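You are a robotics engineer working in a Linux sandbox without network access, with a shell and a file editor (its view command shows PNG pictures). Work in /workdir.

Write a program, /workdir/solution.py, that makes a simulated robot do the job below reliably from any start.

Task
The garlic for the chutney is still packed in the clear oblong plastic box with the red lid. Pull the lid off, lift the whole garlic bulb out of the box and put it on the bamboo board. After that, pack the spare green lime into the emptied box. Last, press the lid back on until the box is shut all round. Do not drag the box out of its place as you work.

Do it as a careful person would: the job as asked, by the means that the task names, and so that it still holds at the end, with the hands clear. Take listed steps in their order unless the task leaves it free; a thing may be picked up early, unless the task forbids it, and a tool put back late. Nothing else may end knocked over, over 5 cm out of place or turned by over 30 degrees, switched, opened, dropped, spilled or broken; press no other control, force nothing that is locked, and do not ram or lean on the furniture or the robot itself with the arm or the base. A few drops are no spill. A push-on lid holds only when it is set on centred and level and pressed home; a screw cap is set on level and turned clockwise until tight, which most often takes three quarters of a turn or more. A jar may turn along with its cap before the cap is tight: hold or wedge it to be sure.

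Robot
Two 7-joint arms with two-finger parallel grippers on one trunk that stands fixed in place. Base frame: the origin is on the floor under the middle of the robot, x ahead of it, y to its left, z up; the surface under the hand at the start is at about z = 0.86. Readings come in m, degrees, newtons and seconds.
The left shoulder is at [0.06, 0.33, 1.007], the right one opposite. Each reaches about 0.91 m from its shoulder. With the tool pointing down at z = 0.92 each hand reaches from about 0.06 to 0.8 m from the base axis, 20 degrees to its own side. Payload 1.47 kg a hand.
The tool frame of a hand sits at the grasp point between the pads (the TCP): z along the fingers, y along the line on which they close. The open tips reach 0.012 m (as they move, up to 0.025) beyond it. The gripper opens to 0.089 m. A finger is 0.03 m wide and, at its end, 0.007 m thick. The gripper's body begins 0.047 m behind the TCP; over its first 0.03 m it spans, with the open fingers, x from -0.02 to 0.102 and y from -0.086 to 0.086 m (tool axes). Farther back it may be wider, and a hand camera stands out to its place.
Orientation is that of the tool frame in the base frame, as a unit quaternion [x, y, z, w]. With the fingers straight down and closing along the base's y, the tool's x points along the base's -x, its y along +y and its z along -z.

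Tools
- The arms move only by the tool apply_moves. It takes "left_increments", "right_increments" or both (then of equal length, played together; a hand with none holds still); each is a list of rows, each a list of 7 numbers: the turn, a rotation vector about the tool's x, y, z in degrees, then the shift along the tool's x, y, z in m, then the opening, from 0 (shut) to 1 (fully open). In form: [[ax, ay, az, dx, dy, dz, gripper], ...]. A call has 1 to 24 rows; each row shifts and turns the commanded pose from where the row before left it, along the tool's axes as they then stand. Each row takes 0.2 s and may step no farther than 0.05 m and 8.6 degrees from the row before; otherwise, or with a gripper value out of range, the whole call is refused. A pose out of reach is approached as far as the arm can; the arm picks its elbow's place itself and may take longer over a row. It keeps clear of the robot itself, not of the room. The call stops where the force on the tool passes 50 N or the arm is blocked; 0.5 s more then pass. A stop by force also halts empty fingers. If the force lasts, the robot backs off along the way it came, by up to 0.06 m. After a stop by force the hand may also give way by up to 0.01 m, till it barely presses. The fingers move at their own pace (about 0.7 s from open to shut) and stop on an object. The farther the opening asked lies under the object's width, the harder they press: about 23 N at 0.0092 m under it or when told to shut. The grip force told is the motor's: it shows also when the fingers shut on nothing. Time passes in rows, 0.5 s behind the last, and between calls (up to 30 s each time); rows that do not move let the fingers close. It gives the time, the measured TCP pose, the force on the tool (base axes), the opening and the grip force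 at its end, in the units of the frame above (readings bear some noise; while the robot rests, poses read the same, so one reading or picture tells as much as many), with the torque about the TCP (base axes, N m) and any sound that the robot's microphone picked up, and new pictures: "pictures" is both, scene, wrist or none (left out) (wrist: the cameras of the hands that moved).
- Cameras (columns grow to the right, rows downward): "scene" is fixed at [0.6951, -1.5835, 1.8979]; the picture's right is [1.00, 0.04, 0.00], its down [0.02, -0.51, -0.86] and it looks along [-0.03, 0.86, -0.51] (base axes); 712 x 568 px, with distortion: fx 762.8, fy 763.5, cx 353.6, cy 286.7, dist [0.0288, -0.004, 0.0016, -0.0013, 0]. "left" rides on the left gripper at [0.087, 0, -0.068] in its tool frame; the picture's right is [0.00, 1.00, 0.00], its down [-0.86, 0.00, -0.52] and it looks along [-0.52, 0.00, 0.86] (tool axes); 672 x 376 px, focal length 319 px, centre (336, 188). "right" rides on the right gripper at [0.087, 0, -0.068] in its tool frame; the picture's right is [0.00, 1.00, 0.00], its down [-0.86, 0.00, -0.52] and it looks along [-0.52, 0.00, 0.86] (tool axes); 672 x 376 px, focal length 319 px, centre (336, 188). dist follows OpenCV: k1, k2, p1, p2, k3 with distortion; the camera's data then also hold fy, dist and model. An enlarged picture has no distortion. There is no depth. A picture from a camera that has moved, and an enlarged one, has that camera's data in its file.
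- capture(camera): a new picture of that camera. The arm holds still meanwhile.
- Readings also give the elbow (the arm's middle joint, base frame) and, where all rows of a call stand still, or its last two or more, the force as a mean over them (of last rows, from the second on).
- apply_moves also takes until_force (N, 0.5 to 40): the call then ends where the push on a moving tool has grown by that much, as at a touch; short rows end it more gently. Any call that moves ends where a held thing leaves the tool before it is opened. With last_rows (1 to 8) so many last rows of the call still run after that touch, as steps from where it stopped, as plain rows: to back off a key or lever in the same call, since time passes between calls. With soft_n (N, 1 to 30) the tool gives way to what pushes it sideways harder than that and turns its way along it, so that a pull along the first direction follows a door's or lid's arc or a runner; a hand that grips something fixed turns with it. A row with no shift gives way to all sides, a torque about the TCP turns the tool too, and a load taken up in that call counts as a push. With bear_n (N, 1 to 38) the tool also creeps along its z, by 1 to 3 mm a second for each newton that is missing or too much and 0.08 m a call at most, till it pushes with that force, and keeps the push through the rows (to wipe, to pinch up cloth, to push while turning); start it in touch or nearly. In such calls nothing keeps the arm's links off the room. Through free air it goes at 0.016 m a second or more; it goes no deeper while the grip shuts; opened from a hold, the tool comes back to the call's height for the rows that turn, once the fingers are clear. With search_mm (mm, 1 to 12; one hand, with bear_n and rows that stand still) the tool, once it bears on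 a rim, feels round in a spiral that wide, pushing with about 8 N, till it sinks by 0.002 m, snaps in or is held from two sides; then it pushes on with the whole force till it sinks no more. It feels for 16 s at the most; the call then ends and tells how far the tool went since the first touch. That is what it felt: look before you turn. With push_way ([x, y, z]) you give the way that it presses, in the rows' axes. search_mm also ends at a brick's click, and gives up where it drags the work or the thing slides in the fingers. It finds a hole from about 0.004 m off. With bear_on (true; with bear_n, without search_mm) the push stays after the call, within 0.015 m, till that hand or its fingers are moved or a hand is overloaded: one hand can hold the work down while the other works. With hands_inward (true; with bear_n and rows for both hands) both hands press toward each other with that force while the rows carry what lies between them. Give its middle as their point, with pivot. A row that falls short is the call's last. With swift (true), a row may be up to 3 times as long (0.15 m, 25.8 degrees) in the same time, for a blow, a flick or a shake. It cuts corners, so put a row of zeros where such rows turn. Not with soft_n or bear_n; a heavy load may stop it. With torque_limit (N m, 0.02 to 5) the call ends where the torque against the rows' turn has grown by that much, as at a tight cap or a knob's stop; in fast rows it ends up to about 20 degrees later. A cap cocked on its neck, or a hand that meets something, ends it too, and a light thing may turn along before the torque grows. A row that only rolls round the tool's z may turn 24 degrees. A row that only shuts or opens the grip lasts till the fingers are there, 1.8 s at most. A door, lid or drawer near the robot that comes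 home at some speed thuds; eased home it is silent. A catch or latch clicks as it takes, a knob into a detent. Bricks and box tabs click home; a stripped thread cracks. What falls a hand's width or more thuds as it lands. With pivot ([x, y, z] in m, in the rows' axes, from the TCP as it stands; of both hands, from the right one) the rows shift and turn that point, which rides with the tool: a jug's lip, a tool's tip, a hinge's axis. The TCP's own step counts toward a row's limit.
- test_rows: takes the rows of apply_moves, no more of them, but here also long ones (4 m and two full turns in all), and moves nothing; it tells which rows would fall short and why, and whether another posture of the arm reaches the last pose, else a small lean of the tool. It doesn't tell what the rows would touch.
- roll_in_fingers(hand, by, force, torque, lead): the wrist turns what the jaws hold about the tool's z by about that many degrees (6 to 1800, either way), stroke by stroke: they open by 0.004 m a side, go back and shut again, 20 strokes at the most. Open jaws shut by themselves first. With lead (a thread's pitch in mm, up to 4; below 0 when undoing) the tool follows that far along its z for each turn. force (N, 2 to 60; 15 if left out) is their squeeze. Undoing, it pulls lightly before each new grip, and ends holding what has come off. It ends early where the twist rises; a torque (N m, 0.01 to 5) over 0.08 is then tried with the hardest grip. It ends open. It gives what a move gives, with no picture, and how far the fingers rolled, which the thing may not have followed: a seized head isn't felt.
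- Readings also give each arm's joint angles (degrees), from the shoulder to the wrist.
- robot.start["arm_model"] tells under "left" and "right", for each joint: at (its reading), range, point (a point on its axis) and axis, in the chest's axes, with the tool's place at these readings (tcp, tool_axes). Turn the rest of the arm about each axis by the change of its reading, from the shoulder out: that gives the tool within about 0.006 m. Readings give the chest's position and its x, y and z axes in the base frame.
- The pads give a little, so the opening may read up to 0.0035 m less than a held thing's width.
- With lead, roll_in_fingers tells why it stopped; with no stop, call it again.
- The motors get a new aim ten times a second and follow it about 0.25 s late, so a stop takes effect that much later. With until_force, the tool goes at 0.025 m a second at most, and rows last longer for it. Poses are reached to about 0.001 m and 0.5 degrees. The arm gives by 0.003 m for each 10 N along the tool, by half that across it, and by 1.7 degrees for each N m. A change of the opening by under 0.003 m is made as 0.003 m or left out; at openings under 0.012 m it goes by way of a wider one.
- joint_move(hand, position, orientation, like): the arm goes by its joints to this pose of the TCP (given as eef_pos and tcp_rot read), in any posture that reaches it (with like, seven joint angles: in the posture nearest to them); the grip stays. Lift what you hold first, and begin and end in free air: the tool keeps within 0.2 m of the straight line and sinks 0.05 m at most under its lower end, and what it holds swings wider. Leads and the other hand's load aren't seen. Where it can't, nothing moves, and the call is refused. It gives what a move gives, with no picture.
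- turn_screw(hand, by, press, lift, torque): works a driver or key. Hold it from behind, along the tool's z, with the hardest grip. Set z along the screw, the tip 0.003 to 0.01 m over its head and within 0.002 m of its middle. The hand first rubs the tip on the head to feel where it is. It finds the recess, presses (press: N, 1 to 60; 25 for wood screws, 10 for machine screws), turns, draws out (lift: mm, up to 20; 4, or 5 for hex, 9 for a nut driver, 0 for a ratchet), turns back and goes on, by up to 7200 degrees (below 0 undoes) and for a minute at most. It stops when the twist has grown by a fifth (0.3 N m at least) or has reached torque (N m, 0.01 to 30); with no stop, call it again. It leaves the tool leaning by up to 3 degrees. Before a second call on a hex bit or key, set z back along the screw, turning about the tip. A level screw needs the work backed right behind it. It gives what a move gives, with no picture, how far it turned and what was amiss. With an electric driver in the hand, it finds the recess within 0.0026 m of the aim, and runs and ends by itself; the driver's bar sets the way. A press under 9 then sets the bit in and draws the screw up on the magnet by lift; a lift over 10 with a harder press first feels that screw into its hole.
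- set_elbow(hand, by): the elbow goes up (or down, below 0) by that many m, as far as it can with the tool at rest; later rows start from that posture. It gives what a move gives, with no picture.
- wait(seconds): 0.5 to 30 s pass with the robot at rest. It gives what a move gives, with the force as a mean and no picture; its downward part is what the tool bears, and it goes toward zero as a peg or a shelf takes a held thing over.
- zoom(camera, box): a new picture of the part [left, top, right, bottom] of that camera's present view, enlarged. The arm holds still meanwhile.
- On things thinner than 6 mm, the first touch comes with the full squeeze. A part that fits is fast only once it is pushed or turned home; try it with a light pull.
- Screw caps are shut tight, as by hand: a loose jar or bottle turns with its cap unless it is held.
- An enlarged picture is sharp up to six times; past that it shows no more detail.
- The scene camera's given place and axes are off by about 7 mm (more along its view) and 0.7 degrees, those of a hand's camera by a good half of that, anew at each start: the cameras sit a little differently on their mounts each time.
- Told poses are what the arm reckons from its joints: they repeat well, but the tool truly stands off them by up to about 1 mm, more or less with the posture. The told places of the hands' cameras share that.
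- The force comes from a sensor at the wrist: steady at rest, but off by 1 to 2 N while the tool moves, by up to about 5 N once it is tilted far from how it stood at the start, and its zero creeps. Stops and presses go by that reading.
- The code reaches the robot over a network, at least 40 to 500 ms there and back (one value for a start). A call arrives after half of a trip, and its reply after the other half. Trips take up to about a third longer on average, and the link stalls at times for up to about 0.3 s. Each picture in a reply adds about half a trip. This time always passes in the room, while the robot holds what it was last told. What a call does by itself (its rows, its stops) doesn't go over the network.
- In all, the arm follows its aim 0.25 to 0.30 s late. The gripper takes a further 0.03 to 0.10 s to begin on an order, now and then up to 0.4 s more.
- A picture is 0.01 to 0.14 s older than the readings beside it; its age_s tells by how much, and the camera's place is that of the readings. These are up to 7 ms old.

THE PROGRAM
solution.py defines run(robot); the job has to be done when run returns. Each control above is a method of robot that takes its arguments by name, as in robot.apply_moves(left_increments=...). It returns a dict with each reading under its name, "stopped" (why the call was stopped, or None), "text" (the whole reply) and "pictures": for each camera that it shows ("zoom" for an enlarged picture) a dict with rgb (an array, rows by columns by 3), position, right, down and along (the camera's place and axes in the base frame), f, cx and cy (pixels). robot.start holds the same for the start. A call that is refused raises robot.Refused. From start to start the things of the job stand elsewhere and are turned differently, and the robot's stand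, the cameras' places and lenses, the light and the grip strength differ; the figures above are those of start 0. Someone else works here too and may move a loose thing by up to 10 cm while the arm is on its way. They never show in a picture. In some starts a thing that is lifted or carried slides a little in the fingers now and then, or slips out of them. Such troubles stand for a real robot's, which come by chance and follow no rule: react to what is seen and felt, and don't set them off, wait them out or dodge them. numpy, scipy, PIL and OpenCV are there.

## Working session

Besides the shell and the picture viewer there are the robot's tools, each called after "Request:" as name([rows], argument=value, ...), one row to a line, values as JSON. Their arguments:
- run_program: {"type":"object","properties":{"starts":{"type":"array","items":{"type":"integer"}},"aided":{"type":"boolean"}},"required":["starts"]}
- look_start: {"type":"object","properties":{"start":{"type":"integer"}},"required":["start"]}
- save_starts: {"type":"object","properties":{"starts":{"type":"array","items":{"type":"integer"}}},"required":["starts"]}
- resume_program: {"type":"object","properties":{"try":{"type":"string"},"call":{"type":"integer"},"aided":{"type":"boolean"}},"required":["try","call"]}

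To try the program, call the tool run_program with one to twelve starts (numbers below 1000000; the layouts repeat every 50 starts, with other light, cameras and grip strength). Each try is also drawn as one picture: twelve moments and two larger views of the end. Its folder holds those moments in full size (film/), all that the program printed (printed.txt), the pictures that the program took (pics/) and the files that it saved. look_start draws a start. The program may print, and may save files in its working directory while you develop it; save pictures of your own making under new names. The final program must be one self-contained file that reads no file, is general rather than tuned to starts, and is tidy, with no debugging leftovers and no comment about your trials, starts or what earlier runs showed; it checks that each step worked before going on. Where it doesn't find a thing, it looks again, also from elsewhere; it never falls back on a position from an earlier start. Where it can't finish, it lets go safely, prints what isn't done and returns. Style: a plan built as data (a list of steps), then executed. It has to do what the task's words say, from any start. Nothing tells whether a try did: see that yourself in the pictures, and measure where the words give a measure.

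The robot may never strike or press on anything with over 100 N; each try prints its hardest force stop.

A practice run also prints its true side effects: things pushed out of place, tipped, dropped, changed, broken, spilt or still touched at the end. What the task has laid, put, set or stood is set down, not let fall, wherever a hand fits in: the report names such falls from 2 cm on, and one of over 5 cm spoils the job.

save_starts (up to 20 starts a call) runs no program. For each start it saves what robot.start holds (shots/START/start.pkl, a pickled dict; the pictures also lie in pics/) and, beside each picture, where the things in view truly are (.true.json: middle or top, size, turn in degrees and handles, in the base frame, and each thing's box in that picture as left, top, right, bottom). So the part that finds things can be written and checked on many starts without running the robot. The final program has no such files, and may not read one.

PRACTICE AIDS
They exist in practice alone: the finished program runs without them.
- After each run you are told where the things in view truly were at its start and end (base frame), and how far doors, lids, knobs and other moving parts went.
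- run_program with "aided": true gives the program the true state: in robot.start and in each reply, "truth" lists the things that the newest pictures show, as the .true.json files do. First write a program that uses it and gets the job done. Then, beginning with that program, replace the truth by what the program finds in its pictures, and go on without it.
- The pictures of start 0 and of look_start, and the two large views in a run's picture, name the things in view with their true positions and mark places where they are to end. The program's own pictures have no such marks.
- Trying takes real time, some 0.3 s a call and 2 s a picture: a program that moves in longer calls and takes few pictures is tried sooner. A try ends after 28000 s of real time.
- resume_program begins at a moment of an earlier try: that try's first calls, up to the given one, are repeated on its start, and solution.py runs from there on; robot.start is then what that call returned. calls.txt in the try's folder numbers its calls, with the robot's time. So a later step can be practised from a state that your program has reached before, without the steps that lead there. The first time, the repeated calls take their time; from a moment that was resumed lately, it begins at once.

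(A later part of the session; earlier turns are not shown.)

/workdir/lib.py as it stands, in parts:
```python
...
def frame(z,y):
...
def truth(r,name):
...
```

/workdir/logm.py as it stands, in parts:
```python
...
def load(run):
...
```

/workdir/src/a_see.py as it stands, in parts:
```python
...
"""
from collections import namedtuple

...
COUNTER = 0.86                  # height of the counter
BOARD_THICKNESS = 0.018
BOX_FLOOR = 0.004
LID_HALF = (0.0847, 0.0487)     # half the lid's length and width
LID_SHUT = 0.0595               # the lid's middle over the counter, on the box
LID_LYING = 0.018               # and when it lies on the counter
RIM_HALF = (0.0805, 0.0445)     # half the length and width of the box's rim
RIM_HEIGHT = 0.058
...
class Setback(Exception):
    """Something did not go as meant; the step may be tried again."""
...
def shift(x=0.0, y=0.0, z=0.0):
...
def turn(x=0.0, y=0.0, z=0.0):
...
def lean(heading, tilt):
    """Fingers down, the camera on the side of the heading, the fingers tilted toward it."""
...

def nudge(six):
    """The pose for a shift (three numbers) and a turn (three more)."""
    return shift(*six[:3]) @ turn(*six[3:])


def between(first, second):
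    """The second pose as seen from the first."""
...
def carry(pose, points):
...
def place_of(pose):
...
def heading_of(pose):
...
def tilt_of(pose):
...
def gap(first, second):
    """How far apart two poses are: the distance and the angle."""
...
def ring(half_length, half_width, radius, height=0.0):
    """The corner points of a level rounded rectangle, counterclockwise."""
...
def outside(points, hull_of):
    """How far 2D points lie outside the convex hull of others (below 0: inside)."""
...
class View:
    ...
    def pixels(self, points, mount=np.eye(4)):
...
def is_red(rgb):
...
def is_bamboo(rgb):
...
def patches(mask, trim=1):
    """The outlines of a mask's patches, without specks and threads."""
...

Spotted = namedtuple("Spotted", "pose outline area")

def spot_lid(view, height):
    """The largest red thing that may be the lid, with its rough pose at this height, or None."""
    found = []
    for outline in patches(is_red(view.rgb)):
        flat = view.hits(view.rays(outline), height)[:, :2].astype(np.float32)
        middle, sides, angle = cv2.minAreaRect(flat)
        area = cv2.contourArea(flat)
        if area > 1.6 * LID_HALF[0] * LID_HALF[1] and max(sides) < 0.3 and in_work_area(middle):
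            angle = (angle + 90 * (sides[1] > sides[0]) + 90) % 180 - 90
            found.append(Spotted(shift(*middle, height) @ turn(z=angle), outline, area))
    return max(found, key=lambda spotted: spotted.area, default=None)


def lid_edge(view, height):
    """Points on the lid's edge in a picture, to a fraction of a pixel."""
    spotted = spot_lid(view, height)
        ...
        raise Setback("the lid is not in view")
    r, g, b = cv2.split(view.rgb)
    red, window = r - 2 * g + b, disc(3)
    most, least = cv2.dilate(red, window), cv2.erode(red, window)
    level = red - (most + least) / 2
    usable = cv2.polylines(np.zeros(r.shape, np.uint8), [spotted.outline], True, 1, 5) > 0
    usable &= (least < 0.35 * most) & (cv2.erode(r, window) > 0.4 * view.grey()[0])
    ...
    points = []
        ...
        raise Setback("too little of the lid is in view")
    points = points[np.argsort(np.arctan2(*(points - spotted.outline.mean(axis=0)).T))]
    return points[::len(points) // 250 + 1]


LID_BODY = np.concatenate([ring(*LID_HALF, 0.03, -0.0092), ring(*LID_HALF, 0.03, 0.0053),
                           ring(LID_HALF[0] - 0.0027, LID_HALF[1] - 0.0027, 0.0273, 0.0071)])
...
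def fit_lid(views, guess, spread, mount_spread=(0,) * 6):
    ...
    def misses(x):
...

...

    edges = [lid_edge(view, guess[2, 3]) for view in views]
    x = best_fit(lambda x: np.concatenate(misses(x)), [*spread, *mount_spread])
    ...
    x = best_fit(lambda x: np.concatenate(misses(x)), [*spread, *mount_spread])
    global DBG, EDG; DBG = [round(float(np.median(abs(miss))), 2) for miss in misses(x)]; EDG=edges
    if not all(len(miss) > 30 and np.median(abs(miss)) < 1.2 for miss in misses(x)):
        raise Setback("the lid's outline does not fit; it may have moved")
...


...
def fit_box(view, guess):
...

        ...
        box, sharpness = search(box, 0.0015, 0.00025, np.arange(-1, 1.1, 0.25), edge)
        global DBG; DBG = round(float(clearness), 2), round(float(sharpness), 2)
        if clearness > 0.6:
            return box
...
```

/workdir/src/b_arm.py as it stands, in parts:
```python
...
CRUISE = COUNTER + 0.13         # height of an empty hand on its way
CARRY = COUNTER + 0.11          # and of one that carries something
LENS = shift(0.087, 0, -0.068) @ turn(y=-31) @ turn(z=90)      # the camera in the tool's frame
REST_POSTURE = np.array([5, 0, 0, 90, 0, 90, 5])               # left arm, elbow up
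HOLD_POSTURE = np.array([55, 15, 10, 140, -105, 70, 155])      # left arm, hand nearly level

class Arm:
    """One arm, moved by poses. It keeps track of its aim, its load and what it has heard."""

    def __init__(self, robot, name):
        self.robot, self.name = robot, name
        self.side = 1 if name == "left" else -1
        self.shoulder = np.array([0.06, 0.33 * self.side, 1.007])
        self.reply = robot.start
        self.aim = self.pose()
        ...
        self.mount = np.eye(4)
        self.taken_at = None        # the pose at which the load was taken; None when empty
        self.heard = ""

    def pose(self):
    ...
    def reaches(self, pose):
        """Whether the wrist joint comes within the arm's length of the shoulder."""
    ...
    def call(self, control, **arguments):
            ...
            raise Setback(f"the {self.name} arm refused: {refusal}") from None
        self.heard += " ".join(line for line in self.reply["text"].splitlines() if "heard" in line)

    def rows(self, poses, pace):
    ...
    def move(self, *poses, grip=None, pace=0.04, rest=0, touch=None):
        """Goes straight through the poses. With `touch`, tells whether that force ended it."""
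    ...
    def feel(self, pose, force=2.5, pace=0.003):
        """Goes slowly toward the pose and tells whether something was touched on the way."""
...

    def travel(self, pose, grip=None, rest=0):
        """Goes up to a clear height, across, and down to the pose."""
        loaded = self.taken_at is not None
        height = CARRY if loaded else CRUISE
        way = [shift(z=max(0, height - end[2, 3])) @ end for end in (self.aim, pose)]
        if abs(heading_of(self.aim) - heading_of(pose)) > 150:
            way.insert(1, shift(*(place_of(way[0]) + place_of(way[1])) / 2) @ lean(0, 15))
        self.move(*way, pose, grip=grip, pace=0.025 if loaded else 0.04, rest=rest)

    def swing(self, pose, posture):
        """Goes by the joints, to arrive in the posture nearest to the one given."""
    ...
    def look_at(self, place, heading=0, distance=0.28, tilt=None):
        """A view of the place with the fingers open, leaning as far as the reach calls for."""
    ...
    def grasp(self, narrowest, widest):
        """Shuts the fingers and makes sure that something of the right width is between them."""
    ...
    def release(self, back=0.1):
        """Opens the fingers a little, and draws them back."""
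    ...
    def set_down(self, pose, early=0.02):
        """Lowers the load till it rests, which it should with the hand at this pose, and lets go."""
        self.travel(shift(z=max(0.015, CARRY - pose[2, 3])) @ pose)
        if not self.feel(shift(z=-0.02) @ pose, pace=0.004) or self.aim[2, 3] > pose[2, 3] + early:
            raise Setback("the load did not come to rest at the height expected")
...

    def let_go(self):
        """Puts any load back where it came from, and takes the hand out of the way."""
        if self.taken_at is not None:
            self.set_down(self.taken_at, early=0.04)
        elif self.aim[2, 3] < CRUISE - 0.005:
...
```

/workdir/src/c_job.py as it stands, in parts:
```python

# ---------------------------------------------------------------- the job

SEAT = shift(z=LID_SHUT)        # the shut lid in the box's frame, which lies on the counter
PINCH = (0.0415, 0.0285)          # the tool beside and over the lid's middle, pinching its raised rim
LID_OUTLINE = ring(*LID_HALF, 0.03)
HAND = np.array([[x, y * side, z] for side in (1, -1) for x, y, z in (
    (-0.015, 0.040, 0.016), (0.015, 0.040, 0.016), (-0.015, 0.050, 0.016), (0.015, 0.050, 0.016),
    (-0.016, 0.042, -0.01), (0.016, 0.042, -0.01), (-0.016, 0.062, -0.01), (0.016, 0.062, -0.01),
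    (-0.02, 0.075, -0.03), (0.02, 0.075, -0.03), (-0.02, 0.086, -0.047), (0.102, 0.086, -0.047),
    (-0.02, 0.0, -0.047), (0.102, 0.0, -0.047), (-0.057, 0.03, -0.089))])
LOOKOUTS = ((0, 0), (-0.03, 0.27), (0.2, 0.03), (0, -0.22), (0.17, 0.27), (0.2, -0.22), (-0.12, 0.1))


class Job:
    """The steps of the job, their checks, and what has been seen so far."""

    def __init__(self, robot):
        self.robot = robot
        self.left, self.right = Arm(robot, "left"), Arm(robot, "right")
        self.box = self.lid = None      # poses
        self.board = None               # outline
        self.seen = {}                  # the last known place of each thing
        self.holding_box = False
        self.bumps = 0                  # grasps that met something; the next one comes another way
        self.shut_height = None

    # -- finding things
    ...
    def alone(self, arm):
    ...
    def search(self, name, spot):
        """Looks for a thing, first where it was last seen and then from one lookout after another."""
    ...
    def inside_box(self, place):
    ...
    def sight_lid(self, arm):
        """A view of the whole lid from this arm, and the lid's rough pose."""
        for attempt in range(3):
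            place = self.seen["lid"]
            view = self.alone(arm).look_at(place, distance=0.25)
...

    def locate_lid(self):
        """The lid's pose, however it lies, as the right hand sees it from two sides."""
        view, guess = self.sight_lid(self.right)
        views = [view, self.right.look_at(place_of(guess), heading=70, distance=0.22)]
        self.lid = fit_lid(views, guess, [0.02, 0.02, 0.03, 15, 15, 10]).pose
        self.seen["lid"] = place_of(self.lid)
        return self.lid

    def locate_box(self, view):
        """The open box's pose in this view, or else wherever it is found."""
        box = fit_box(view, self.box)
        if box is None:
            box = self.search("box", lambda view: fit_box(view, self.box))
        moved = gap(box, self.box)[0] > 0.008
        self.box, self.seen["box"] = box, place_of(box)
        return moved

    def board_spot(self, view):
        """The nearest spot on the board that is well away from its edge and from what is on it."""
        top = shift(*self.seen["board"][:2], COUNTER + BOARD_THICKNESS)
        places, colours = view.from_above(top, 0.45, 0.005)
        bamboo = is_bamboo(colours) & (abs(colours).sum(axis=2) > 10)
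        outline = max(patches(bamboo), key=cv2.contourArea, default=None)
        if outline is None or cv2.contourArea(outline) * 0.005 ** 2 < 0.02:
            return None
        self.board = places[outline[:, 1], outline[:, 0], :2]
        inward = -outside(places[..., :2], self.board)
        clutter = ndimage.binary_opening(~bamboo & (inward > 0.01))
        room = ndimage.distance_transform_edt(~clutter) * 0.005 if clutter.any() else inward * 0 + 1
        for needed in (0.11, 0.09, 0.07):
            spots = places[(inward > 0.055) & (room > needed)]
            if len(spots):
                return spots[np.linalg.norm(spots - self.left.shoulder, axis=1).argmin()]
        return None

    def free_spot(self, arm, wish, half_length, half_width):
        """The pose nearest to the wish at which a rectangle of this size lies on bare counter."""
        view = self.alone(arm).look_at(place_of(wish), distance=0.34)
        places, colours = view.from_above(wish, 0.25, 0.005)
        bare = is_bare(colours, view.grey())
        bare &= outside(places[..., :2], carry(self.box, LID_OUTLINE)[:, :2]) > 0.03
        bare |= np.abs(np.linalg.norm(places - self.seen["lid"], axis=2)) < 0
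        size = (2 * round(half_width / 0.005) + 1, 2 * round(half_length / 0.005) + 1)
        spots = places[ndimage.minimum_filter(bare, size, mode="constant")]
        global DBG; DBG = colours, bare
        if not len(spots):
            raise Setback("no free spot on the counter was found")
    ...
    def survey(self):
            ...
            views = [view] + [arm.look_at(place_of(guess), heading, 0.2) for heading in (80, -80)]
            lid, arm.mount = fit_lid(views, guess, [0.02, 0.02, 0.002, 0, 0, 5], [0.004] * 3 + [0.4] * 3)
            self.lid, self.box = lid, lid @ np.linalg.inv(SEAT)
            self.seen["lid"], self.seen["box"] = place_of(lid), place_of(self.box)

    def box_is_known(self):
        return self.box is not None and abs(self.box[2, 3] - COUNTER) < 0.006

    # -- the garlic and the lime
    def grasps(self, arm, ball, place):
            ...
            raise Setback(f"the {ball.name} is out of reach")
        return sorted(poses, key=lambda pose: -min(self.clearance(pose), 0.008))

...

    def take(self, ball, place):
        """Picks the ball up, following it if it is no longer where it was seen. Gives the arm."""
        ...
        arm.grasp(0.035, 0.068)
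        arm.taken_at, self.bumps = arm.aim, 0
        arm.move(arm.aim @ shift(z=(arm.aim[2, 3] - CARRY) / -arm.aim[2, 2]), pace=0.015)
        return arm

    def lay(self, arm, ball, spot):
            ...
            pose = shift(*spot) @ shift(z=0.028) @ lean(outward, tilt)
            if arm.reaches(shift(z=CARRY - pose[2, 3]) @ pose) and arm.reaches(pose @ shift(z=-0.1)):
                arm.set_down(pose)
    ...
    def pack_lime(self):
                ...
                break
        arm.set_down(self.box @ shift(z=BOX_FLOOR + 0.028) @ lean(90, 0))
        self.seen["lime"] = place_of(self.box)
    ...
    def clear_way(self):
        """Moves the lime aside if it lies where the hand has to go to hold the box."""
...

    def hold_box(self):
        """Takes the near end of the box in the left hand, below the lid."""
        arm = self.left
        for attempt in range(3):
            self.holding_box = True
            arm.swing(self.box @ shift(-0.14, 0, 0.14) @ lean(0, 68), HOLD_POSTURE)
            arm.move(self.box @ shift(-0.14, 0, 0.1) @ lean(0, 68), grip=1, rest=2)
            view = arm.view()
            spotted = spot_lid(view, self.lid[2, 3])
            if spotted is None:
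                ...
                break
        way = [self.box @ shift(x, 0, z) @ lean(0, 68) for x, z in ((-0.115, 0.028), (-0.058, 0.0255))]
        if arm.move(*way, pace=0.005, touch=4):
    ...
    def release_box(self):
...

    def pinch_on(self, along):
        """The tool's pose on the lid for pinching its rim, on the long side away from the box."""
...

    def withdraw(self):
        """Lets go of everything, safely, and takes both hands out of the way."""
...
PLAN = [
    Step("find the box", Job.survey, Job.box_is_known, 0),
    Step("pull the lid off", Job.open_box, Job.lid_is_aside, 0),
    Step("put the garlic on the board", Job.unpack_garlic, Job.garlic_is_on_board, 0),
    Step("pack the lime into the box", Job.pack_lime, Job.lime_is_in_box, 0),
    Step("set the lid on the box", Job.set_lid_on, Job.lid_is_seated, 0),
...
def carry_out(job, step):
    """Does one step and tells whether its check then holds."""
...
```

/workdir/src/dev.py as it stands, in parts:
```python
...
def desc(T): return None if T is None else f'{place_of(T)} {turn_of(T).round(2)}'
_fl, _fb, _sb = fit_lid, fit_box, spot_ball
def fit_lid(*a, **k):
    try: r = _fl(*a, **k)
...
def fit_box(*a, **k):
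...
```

View /workdir/m.png

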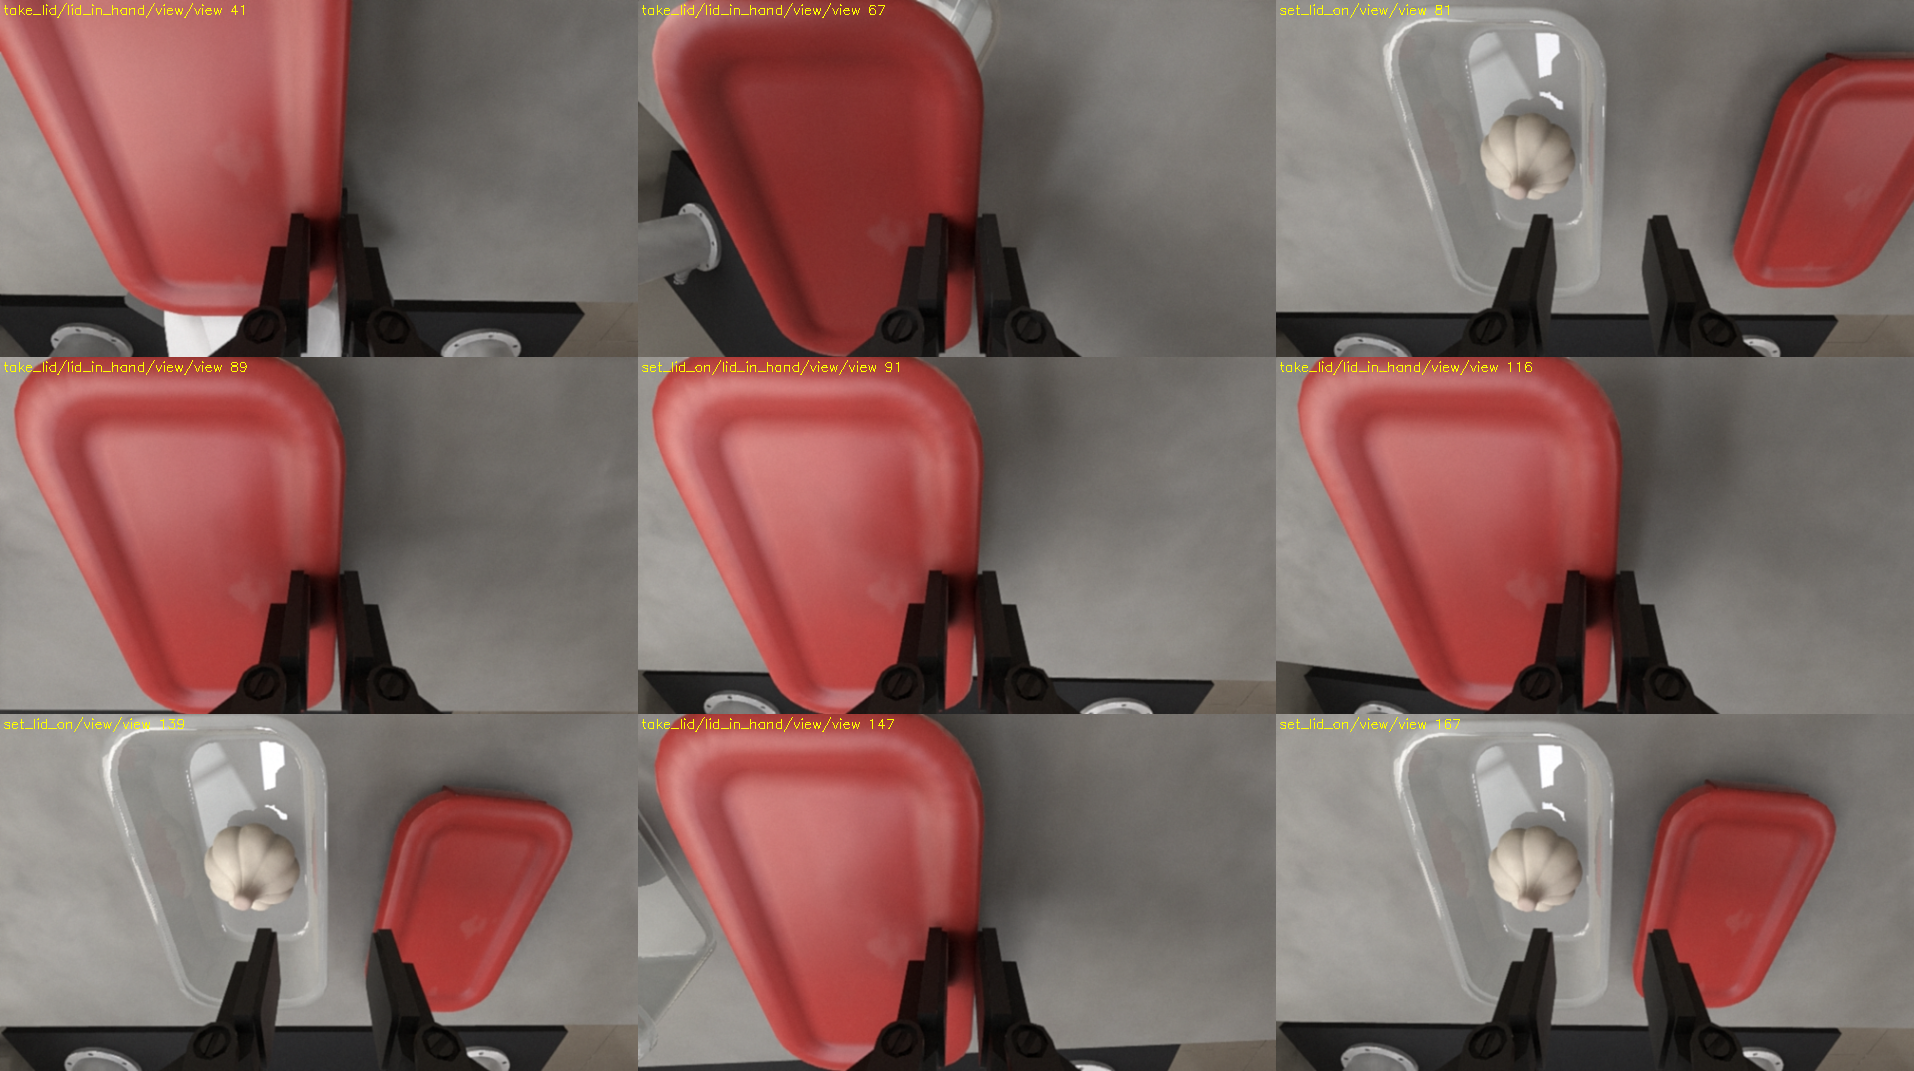

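```bash
cd /workdir && cp -r src src_v1 && python - <<'E'
import re
a=open('src/a_see.py').read()
old=a[a.index('def lid_edge(view, height):'):a.index('    r, g, b = cv2.split(view.rgb)\n    red, window')]
a=a.replace(old,'''def lid_edge(view, guess):
    """Points on the edge of the red patch that lies where the lid is expected, to part of a pixel."""
    expected = view.pixels(carry(guess, LID_BODY))
    outline = max(patches(is_red(view.rgb)), default=None,
                  key=lambda outline: np.sum(outside(outline, expected) < 30))
    if outline is None or outside(outline, expected).min() > 30:
        raise Setback("the lid is not in view")
''')
a=a.replace('[spotted.outline], True','[outline], True').replace('points - spotted.outline.mean','points - outline.mean')
a=a.replace('lid_edge(view, guess[2, 3])','lid_edge(view, guess)')
a=a.replace('''Spotted = namedtuple("Spotted", "pose outline area")''','''Spotted = namedtuple("Spotted", "pose area")''').replace('turn(z=angle), outline, area))','turn(z=angle), area))')
# move LID_BODY up
body=a[a.index('LID_BODY = np'):a.index('def fit_lid')]
a=a.replace(body,'').replace('Spotted = namedtuple("Spotted", "pose area")\n',body.rstrip('\n')+'\nSpotted = namedtuple("Spotted", "pose area")\n')
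a=a.replace("    global DBG, EDG; DBG = [round(float(np.median(abs(miss))), 2) for miss in misses(x)]; EDG=edges\n","    global DBG; DBG = [round(float(np.median(abs(miss))), 2) for miss in misses(x)]  # DEV\n")
a=a.replace("round(float(sharpness), 2)\n","round(float(sharpness), 2)  # DEV\n")
a=a.replace('''def nudge(six):''','''def hinge(point, axis, angle):
    """A turn about an axis through this point."""
    return shift(*point) @ turn(*np.multiply(axis, angle)) @ shift(*np.negative(point))


def nudge(six):''')
open('src/a_see.py','w').write(a)

b=open('src/b_arm.py').read()
b=b.replace('''CARRY = COUNTER + 0.11          # and of one that carries something
''','''CLEAR = COUNTER + 0.074         # and of the lowest point of a load
''')
b=b.replace('''

class Arm:
    """One arm, moved by poses. It keeps track of its aim, its load and what it has heard."""

    def __init__(self, robot, name):
        self.robot, self.name = robot, name
''','''
Load = namedtuple("Load", "taken_at hang")      # hang: how far it reaches under the tool


class Arm:
    """One arm, moved by poses. It keeps track of its aim and its load, and notes what it hears."""

    def __init__(self, robot, name, sounds):
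        self.robot, self.name, self.sounds = robot, name, sounds
''')
b=b.replace('''        self.taken_at = None        # the pose at which the load was taken; None when empty
        self.heard = ""
''','''        self.load = None
''')
b=b.replace('''        self.heard += " ".join(line for line in self.reply["text"].splitlines() if "heard" in line)
''','''        for line in self.reply["text"].splitlines():
            self.sounds += re.findall("snap|pop", line) if line.startswith("heard") else []
''')
b=b.replace('self.taken_at = None','self.load = None')
b=b.replace('''        loaded = self.taken_at is not None
        height = CARRY if loaded else CRUISE
        way = [shift(z=max(0, height - end[2, 3])) @ end for end in (self.aim, pose)]
''','''        way = [self.raised(self.aim), self.raised(pose)]
''').replace('pace=0.025 if loaded else 0.04','pace=0.025 if self.load else 0.04')
b=b.replace('''    def travel(self, pose''','''    def raised(self, pose):
        """The pose, brought up to the height at which hand and load clear what is on the counter."""
        return shift(z=max(0, (CLEAR + self.load.hang if self.load else CRUISE) - pose[2, 3])) @ pose

    def travel(self, pose''')
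b=b.replace('''        self.travel(shift(z=max(0.015, CARRY - pose[2, 3])) @ pose)
''','''        self.travel(self.raised(shift(z=0.015) @ pose))
''')
b=b.replace('''        if self.taken_at is not None:
            self.set_down(self.taken_at, early=0.04)''','''        if self.load:
            self.set_down(self.load.taken_at, early=0.04)''')
open('src/b_arm.py','w').write(b)
a=open('src/a_see.py').read().replace('from collections import','import re\nfrom collections import'); open('src/a_see.py','w').write(a)
E
cat > mk.sh <<'E'
#!/bin/bash
cd /workdir
if [ $# -eq 0 ]; then cat src/a_see.py src/b_arm.py src/c_job.py | grep -v '# DEV$' > solution.py; else cat src/a_see.py src/b_arm.py src/c_job.py "$@" > solution.py; fi
python -c "import ast;ast.parse(open('solution.py').read())"; python -m pyflakes solution.py 2>/dev/null; wc -l solution.py
E
python - <<'E'
c=open('/workdir/src/c_job.py').read()
head=c[:c.index('class Job:')]
c=c.replace(head,'''

# ---------------------------------------------------------------- the job

SEAT = shift(z=LID_SHUT)        # the shut lid in the box's frame, which lies on the counter
LID_OUTLINE = ring(*LID_HALF, 0.03)
PINCH = (0.0425, 0.0285)        # the tool beside and over the lid's middle, pinching its raised rim
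LID_PLAY = 0.0008               # between the lid and the box's rim, on each side
LOOKOUTS = ((0, 0), (-0.03, 0.27), (0.2, 0.03), (0, -0.22), (0.17, 0.27), (0.2, -0.22), (-0.12, 0.1))


def hand_points(opening):
    """Corner points of the hand in the tool's frame, with the fingers this far apart."""
    finger = np.array([[x, opening / 2 + y, z + 0.18 * (0.08 - opening)] for x in (-0.016, 0.016)
                       for y, z in ((0, 0.016), (0.01, 0.016), (0.002, -0.01), (0.022, -0.01),
                                    (0.035, -0.03))])
    body = [[x, y, -0.047] for x in (-0.02, 0.102) for y in (0, 0.086)] + [[-0.057, 0.03, -0.089]]
    half = np.vstack([finger, body])
    return np.vstack([half, half * [1, -1, 1]])


''')
c=c.replace('''        self.left, self.right = Arm(robot, "left"), Arm(robot, "right")
''','''        self.sounds = ["snap"]          # the lid snaps on and pops off; it is on at first
        self.left, self.right = Arm(robot, "left", self.sounds), Arm(robot, "right", self.sounds)
''').replace('''        self.shut_height = None
''','')
old=c[c.index('    def locate_lid(self):'):c.index('    def board_spot')]
c=c.replace(old,'''    def locate_lid(self):
        """Finds how the lid lies, from two sides. Gives the arm that looked, which is to handle it."""
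        arm = self.left if self.seen["lid"][1] > self.seen["box"][1] + 0.05 else self.right
        view, guess = self.sight_lid(arm)
        views = [view, arm.look_at(place_of(guess), heading=-70 * arm.side, distance=0.22)]
        self.note_lid(fit_lid(views, guess, [0.02, 0.02, 0.03, 15, 15, 10]).pose)
        return arm

    def note_lid(self, pose):
        self.lid, self.seen["lid"] = pose, place_of(pose)

    def note_box(self, pose):
        """Takes note of the box's pose, and tells whether that is far from what it was."""
        moved = self.box is not None and gap(pose, self.box)[0] > 0.008
        self.box, self.seen["box"] = pose, place_of(pose)
        return moved

    def find_box(self):
        return self.search("box", lambda view: fit_box(view, self.box))

    def locate_box(self, view):
        """Finds the open box in this view, or else wherever it is."""
        box = fit_box(view, self.box)
        self.note_box(self.find_box() if box is None else box)

    def aim_at_box(self, arm, viewpoint):
        """With a load in hand, measures the open box from a pose in its frame; follows it if need be."""
        for attempt in range(3):
            arm.travel(self.box @ viewpoint, rest=2)
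            box = fit_box(arm.view(), self.box)
            if box is None:
                arm.let_go()
                self.note_box(self.find_box())
                break
            if not self.note_box(box):
                return
        raise Setback("the box was not where it had been")

''')
c=c.replace('''        bamboo = is_bamboo(colours) & (abs(colours).sum(axis=2) > 10)
''','''        bamboo = is_bamboo(colours)
''').replace('''        bare |= np.abs(np.linalg.norm(places - self.seen["lid"], axis=2)) < 0
''','').replace("DBG = colours, bare\n","DBG = colours, bare  # DEV\n")
c=c.replace('''            lid, arm.mount = fit_lid(views, guess, [0.02, 0.02, 0.002, 0, 0, 5], [0.004] * 3 + [0.4] * 3)
            self.lid, self.box = lid, lid @ np.linalg.inv(SEAT)
            self.seen["lid"], self.seen["box"] = place_of(lid), place_of(self.box)

    def box_is_known(self):
        return self.box is not None and abs(self.box[2, 3] - COUNTER) < 0.006
''','''            lid, arm.mount = fit_lid(views, guess, [0.02, 0.02, 0, 0, 0, 5], [0.004] * 3 + [0.4] * 3)
            self.note_lid(lid)
            self.note_box(lid @ np.linalg.inv(SEAT))

    def cameras_agree(self):
        """Whether the corrections of both cameras are no greater than a mount can call for."""
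        return all(np.linalg.norm(place_of(arm.mount)) < 0.02 for arm in (self.left, self.right))
''').replace('Job.box_is_known','Job.cameras_agree')
old=c[c.index('        return sorted(poses, key=lambda pose: -min'):c.index('    def take(self')]
c=c.replace(old,'''        lid = carry(self.lid, LID_OUTLINE)
        return sorted(poses, key=lambda pose: -min(self.clearance(pose, 0.08, lid), 0.008))

    def clearance(self, pose, opening, *rims):
        """How far the hand, coming to the pose, stays from the box, the board and other things' rims."""
        points = np.concatenate([carry(pose @ shift(z=-back), hand_points(opening))
                                 for back in (0, 0.015, 0.03)])
        blocks = [(rim[:, :2], rim[:, 2].max() + 0.009) for rim in rims]
        blocks.append((carry(self.box, ring(*RIM_HALF, 0.025))[:, :2], COUNTER + RIM_HEIGHT))
        if self.board is not None:
            blocks.append((self.board, COUNTER + BOARD_THICKNESS))
        return min(np.maximum(outside(points[:, :2], outline), 2 * (points[:, 2] - top)).min()
                   for outline, top in blocks)

''')
c=c.replace('''        arm.taken_at, self.bumps = arm.aim, 0
        arm.move(arm.aim @ shift(z=(arm.aim[2, 3] - CARRY) / -arm.aim[2, 2]), pace=0.015)
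''','''        arm.load, self.bumps = Load(arm.aim, 0.036), 0
        rise = arm.raised(arm.aim)[2, 3] - arm.aim[2, 3]
        arm.move(arm.aim @ shift(z=rise / arm.aim[2, 2]), pace=0.015)
''').replace('arm.reaches(shift(z=CARRY - pose[2, 3]) @ pose)','arm.reaches(arm.raised(pose))')
old=c[c.index('        for attempt in range(3):\n            arm.travel(self.box @ shift(y=-0.01'):c.index('        arm.set_down(self.box @ shift(z=BOX_FLOOR')]
c=c.replace(old,'''        self.aim_at_box(arm, shift(y=-0.01, z=0.125) @ lean(90, 0))
''')
old=c[c.index('    def hold_box'):c.index('        way = [self.box @ shift(x, 0, z)')]
c=c.replace(old,'''    def hold_box(self):
        """Takes the near end of the box in the left hand, below the lid."""
        arm, self.holding_box = self.alone(self.left), True
        arm.swing(self.box @ shift(-0.14, 0, 0.14) @ lean(0, 68), HOLD_POSTURE)
        arm.move(self.box @ shift(-0.14, 0, 0.1) @ lean(0, 68), grip=1, rest=2)
        lid = fit_lid([arm.view()], self.box @ SEAT, [0.01, 0.01, 0, 0, 0, 5]).pose
        if self.note_box(lid @ np.linalg.inv(SEAT)):
            raise Setback("the box has moved")
''')
old=c[c.index('    def pinch_on'):c.index('    def withdraw')]
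c=c.replace(old,'''    def pinches(self, arm, along=0.0):
        """Tool poses on the lid that pinch its rim: on the side away from the arm, and on the near side."""
        return [shift(along, side * PINCH[0], PINCH[1]) @ lean(0, 0) for side in (-arm.side, arm.side)]

    def room_for(self, arm, pinch):
        pose = self.lid @ pinch
        over_counter = carry(pose, hand_points(0.036))[:, 2].min() - COUNTER
        return min(self.clearance(pose, 0.036), over_counter) if arm.reaches(pose @ shift(z=-0.03)) else -1

    def take_lid(self, arm, pinch):
        """Pinches the lid and lifts it. Gives the lid's pose in the tool's frame."""
        arm.travel(self.lid @ pinch @ shift(z=-0.03), grip=0.4, rest=2)
        lid = fit_lid([arm.view()], self.lid, [0.01, 0.01, 0.0005, 0.2, 0.2, 5]).pose
        if gap(lid, self.lid)[0] > 0.008:
            raise Setback("the lid has moved")
        arm.move(lid @ pinch @ shift(z=-0.008), pace=0.02)
        if not arm.feel(lid @ pinch @ shift(z=0.008), force=2, pace=0.002):
            raise Setback("the lid was not felt")
        if self.sounds[-1] == "snap" and not self.holding_box and self.is_on_box(lid):
            raise Setback("the lid has snapped onto the box")
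        arm.move(arm.aim @ shift(z=-0.0008))
        arm.grasp(0.008, 0.017)
        arm.load, held = Load(arm.aim, 0.048), between(arm.pose(), lid)
        arm.move(shift(z=0.024) @ arm.aim, pace=0.002)
        return self.lid_in_hand(arm, held)

    def lid_in_hand(self, arm, held):
        """Where the lid sits in the tool's frame now."""
        tool = arm.pose()
        lid = fit_lid([arm.view()], tool @ held, [0.004, 0.002, 0.001, 2, 3, 1]).pose
        if gap(lid, tool @ held)[0] > 0.012:
            raise Setback("the lid did not come along")
        return between(tool, lid)

    def lid_spot(self, arm):
        spot = self.free_spot(arm, self.box @ shift(-0.025, 0.155 * arm.side), 0.1, 0.062)
        return spot @ shift(z=LID_LYING)

    def lay_lid(self, arm, spot, held):
        self.note_lid(spot)
        arm.set_down(spot @ np.linalg.inv(held))

    def move_lid_aside(self, arm):
        """Takes a loose lid by the side where there is more room, and lays it beside the box."""
        spot = self.lid_spot(arm)
        pinch = max(self.pinches(arm), key=lambda pinch: self.room_for(arm, pinch))
        self.lay_lid(arm, spot, self.take_lid(arm, pinch))

    def is_on_box(self, lid):
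        return abs(lid[2, 3] - COUNTER - LID_SHUT) < 0.015 and self.inside_box(place_of(lid))

    def is_seated(self, lid):
        return abs(lid[2, 3] - COUNTER - LID_SHUT) < 0.0032 and tilt_of(lid) < 1.6

    def lies_aside(self, lid):
        apart = outside(carry(lid, LID_OUTLINE)[:, :2], carry(self.box, LID_OUTLINE)[:, :2]).min()
        return lid[2, 3] < COUNTER + LID_LYING + 0.006 and tilt_of(lid) < 8 and apart > 0.003

    def open_box(self):
        arm = self.locate_lid()
        if self.is_seated(self.lid):
            self.note_box(shift(*self.lid[:2, 3], COUNTER) @ turn(z=heading_of(self.lid)))
            spot = self.lid_spot(self.right)
            self.clear_way()
            self.hold_box()
            self.lay_lid(self.right, spot, self.take_lid(self.right, self.pinches(self.right, -0.035)[1]))
            self.release_box()
        elif not self.lies_aside(self.lid):
            self.move_lid_aside(arm)

    def lid_is_aside(self):
        self.locate_lid()
        return self.lies_aside(self.lid)

    def set_lid_on(self):
        arm = self.locate_lid()
        if self.is_seated(self.lid):
            return
        if self.room_for(arm, self.pinches(arm)[0]) < 0.004:
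            self.move_lid_aside(arm)
            arm = self.locate_lid()
        held = self.take_lid(arm, self.pinches(arm)[0])
        for attempt in range(3):
            self.aim_at_box(arm, shift(0, 0.085 * arm.side, 0.125) @ lean(0, 0))
            self.note_lid(self.box @ SEAT)
            arm.travel(self.lid @ shift(z=0.033) @ np.linalg.inv(held), rest=2)
            held = self.lid_in_hand(arm, held)
            if self.work_lid_on(arm, held):
                return arm.release()
        raise Setback("the lid caught on the rim")

    def work_lid_on(self, arm, held):
        """Gets first the lid's end tabs and then its skirt over the rim. Tells whether nothing caught.

        Each time one side is dipped outside the rim and drawn snug against it, which takes the light
        box along by a hair; the other side then clears the rim as the lid comes level.
        """
        def tool(aside, height, slant):
            dipped = hinge(edge, np.cross([0, 0, 1], outward), slant)
            return self.lid @ shift(*aside * outward) @ shift(z=height) @ dipped @ np.linalg.inv(held)

        push = 0.002
        for outward, edge, above, height, slant in (
                ([-1, 0, 0], [-0.082, 0, -0.014], 0.026, 0.0145, 3.2),
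                ([0, -arm.side, 0], [0, -0.046 * arm.side, -0.007], 0.0135, 0.0055, 5.5)):
            outward = np.array(outward)
            arm.move(tool(0.003, above, slant), pace=0.004)
            if arm.feel(tool(0.003, height, slant), force=3, pace=0.0015):
                return False
            arm.move(tool(-push - LID_PLAY, height, slant), pace=0.001)
            arm.move(*[tool(-push - LID_PLAY, height, slant * share) for share in (0.75, 0.5, 0.25, 0)],
                     rest=1)
            arm.move(tool(-push, height, 0))
            self.note_lid(self.lid @ shift(*-push * outward))
        return True

    def lid_is_seated(self):
        self.locate_lid()
        return self.is_seated(self.lid)

    def press_lid(self):
        """Presses on the middle of the lid with the shut fingers, in one firm stroke."""
        arm = self.alone(self.right)
        touch = shift(*self.lid[:2, 3], COUNTER + LID_SHUT + PINCH[1]) @ lean(heading_of(self.lid), 0)
        arm.travel(shift(z=0.012) @ touch, grip=0, rest=3)
        arm.move(shift(z=0.004) @ touch)
        arm.move(shift(z=-0.021) @ touch, pace=0.02, rest=3)
        arm.move(shift(z=0.05) @ touch, pace=0.02)

    def box_is_shut(self):
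        return self.lid_is_seated() and self.sounds[-1] == "snap"

''')
open('/workdir/src/c_job.py','w').write(c)
E
cat > src/x2.py <<'E'
def RUN(robot):
    job=Job(robot); rng=np.random.default_rng(int(abs(robot.start['left_eef_pos'][0])*1e4))
    for st in PLAN[:4]:
        for k in range(4):
            if carry_out(job,st): break
    work=Job.work_lid_on
    tr=lambda n: (robot.truth[n]['centre'],robot.truth[n]['yaw'],robot.truth[n]['tilt'])
    for c in range(7):
        a=rng.uniform(0,2*np.pi); e=np.array([np.cos(a),np.sin(a)])*0.0013*(c>0); y=rng.choice([-.7,.7])*(c>0)
        def w(s,arm,held):
            s.lid=s.lid@shift(*e)@turn(z=y); b0=tr('food box'); r=work(s,arm,held)
            print('RESULT work',r,b0,tr('food box'),tr('lid'),'inhand change',desc(between(held,s.lid_in_hand(arm,held)))); return r
        Job.work_lid_on=w
        if c>0 and ok:
            # lift the loose lid again without a touch
            arm=job.right; pinch=job.pinches(arm)[0]
            def again(s,arm,pinch):
                arm.travel(s.lid@pinch@shift(z=-0.0022),grip=0.4,rest=2); arm.grasp(0.008,0.017)
                arm.load,held=Load(arm.aim,0.048),between(arm.pose(),s.lid); arm.move(shift(z=0.024)@arm.aim,pace=0.003); return s.lid_in_hand(arm,held)
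            def act(s):
                held=again(s,arm,pinch)
                for attempt in range(3):
                    s.aim_at_box(arm, shift(0, 0.085 * arm.side, 0.125) @ lean(0, 0)); s.note_lid(s.box @ SEAT)
                    arm.travel(s.lid @ shift(z=0.033) @ np.linalg.inv(held), rest=2); held = s.lid_in_hand(arm, held)
                    if s.work_lid_on(arm, held): return arm.release()
                raise Setback('caught')
            st=PLAN[4]._replace(action=act)
        else: st=PLAN[4]
        ok=carry_out(job,st); print('RESULT seat',(e*1000).round(1),y,ok,tr('lid'),desc(between(job.box@SEAT,job.lid)),job.sounds[-1])
        if job.sounds[-1]=='snap': break
    if ok:
        ok=carry_out(job,PLAN[5]); print('RESULT press',ok,tr('lid'),round(job.lid[2,3]-COUNTER-LID_SHUT,4))
        for x,y in ((0.055,0.015),(-0.055,-0.015)):
            l=job.lid; job.lid=l@shift(x,y); job.press_lid(); job.lid=l
        print('RESULT ends',tr('lid'),job.sounds)
    job.withdraw()
E
./mk.sh src/dev.py src/x2.py
```

```text
1103 solution.py
```

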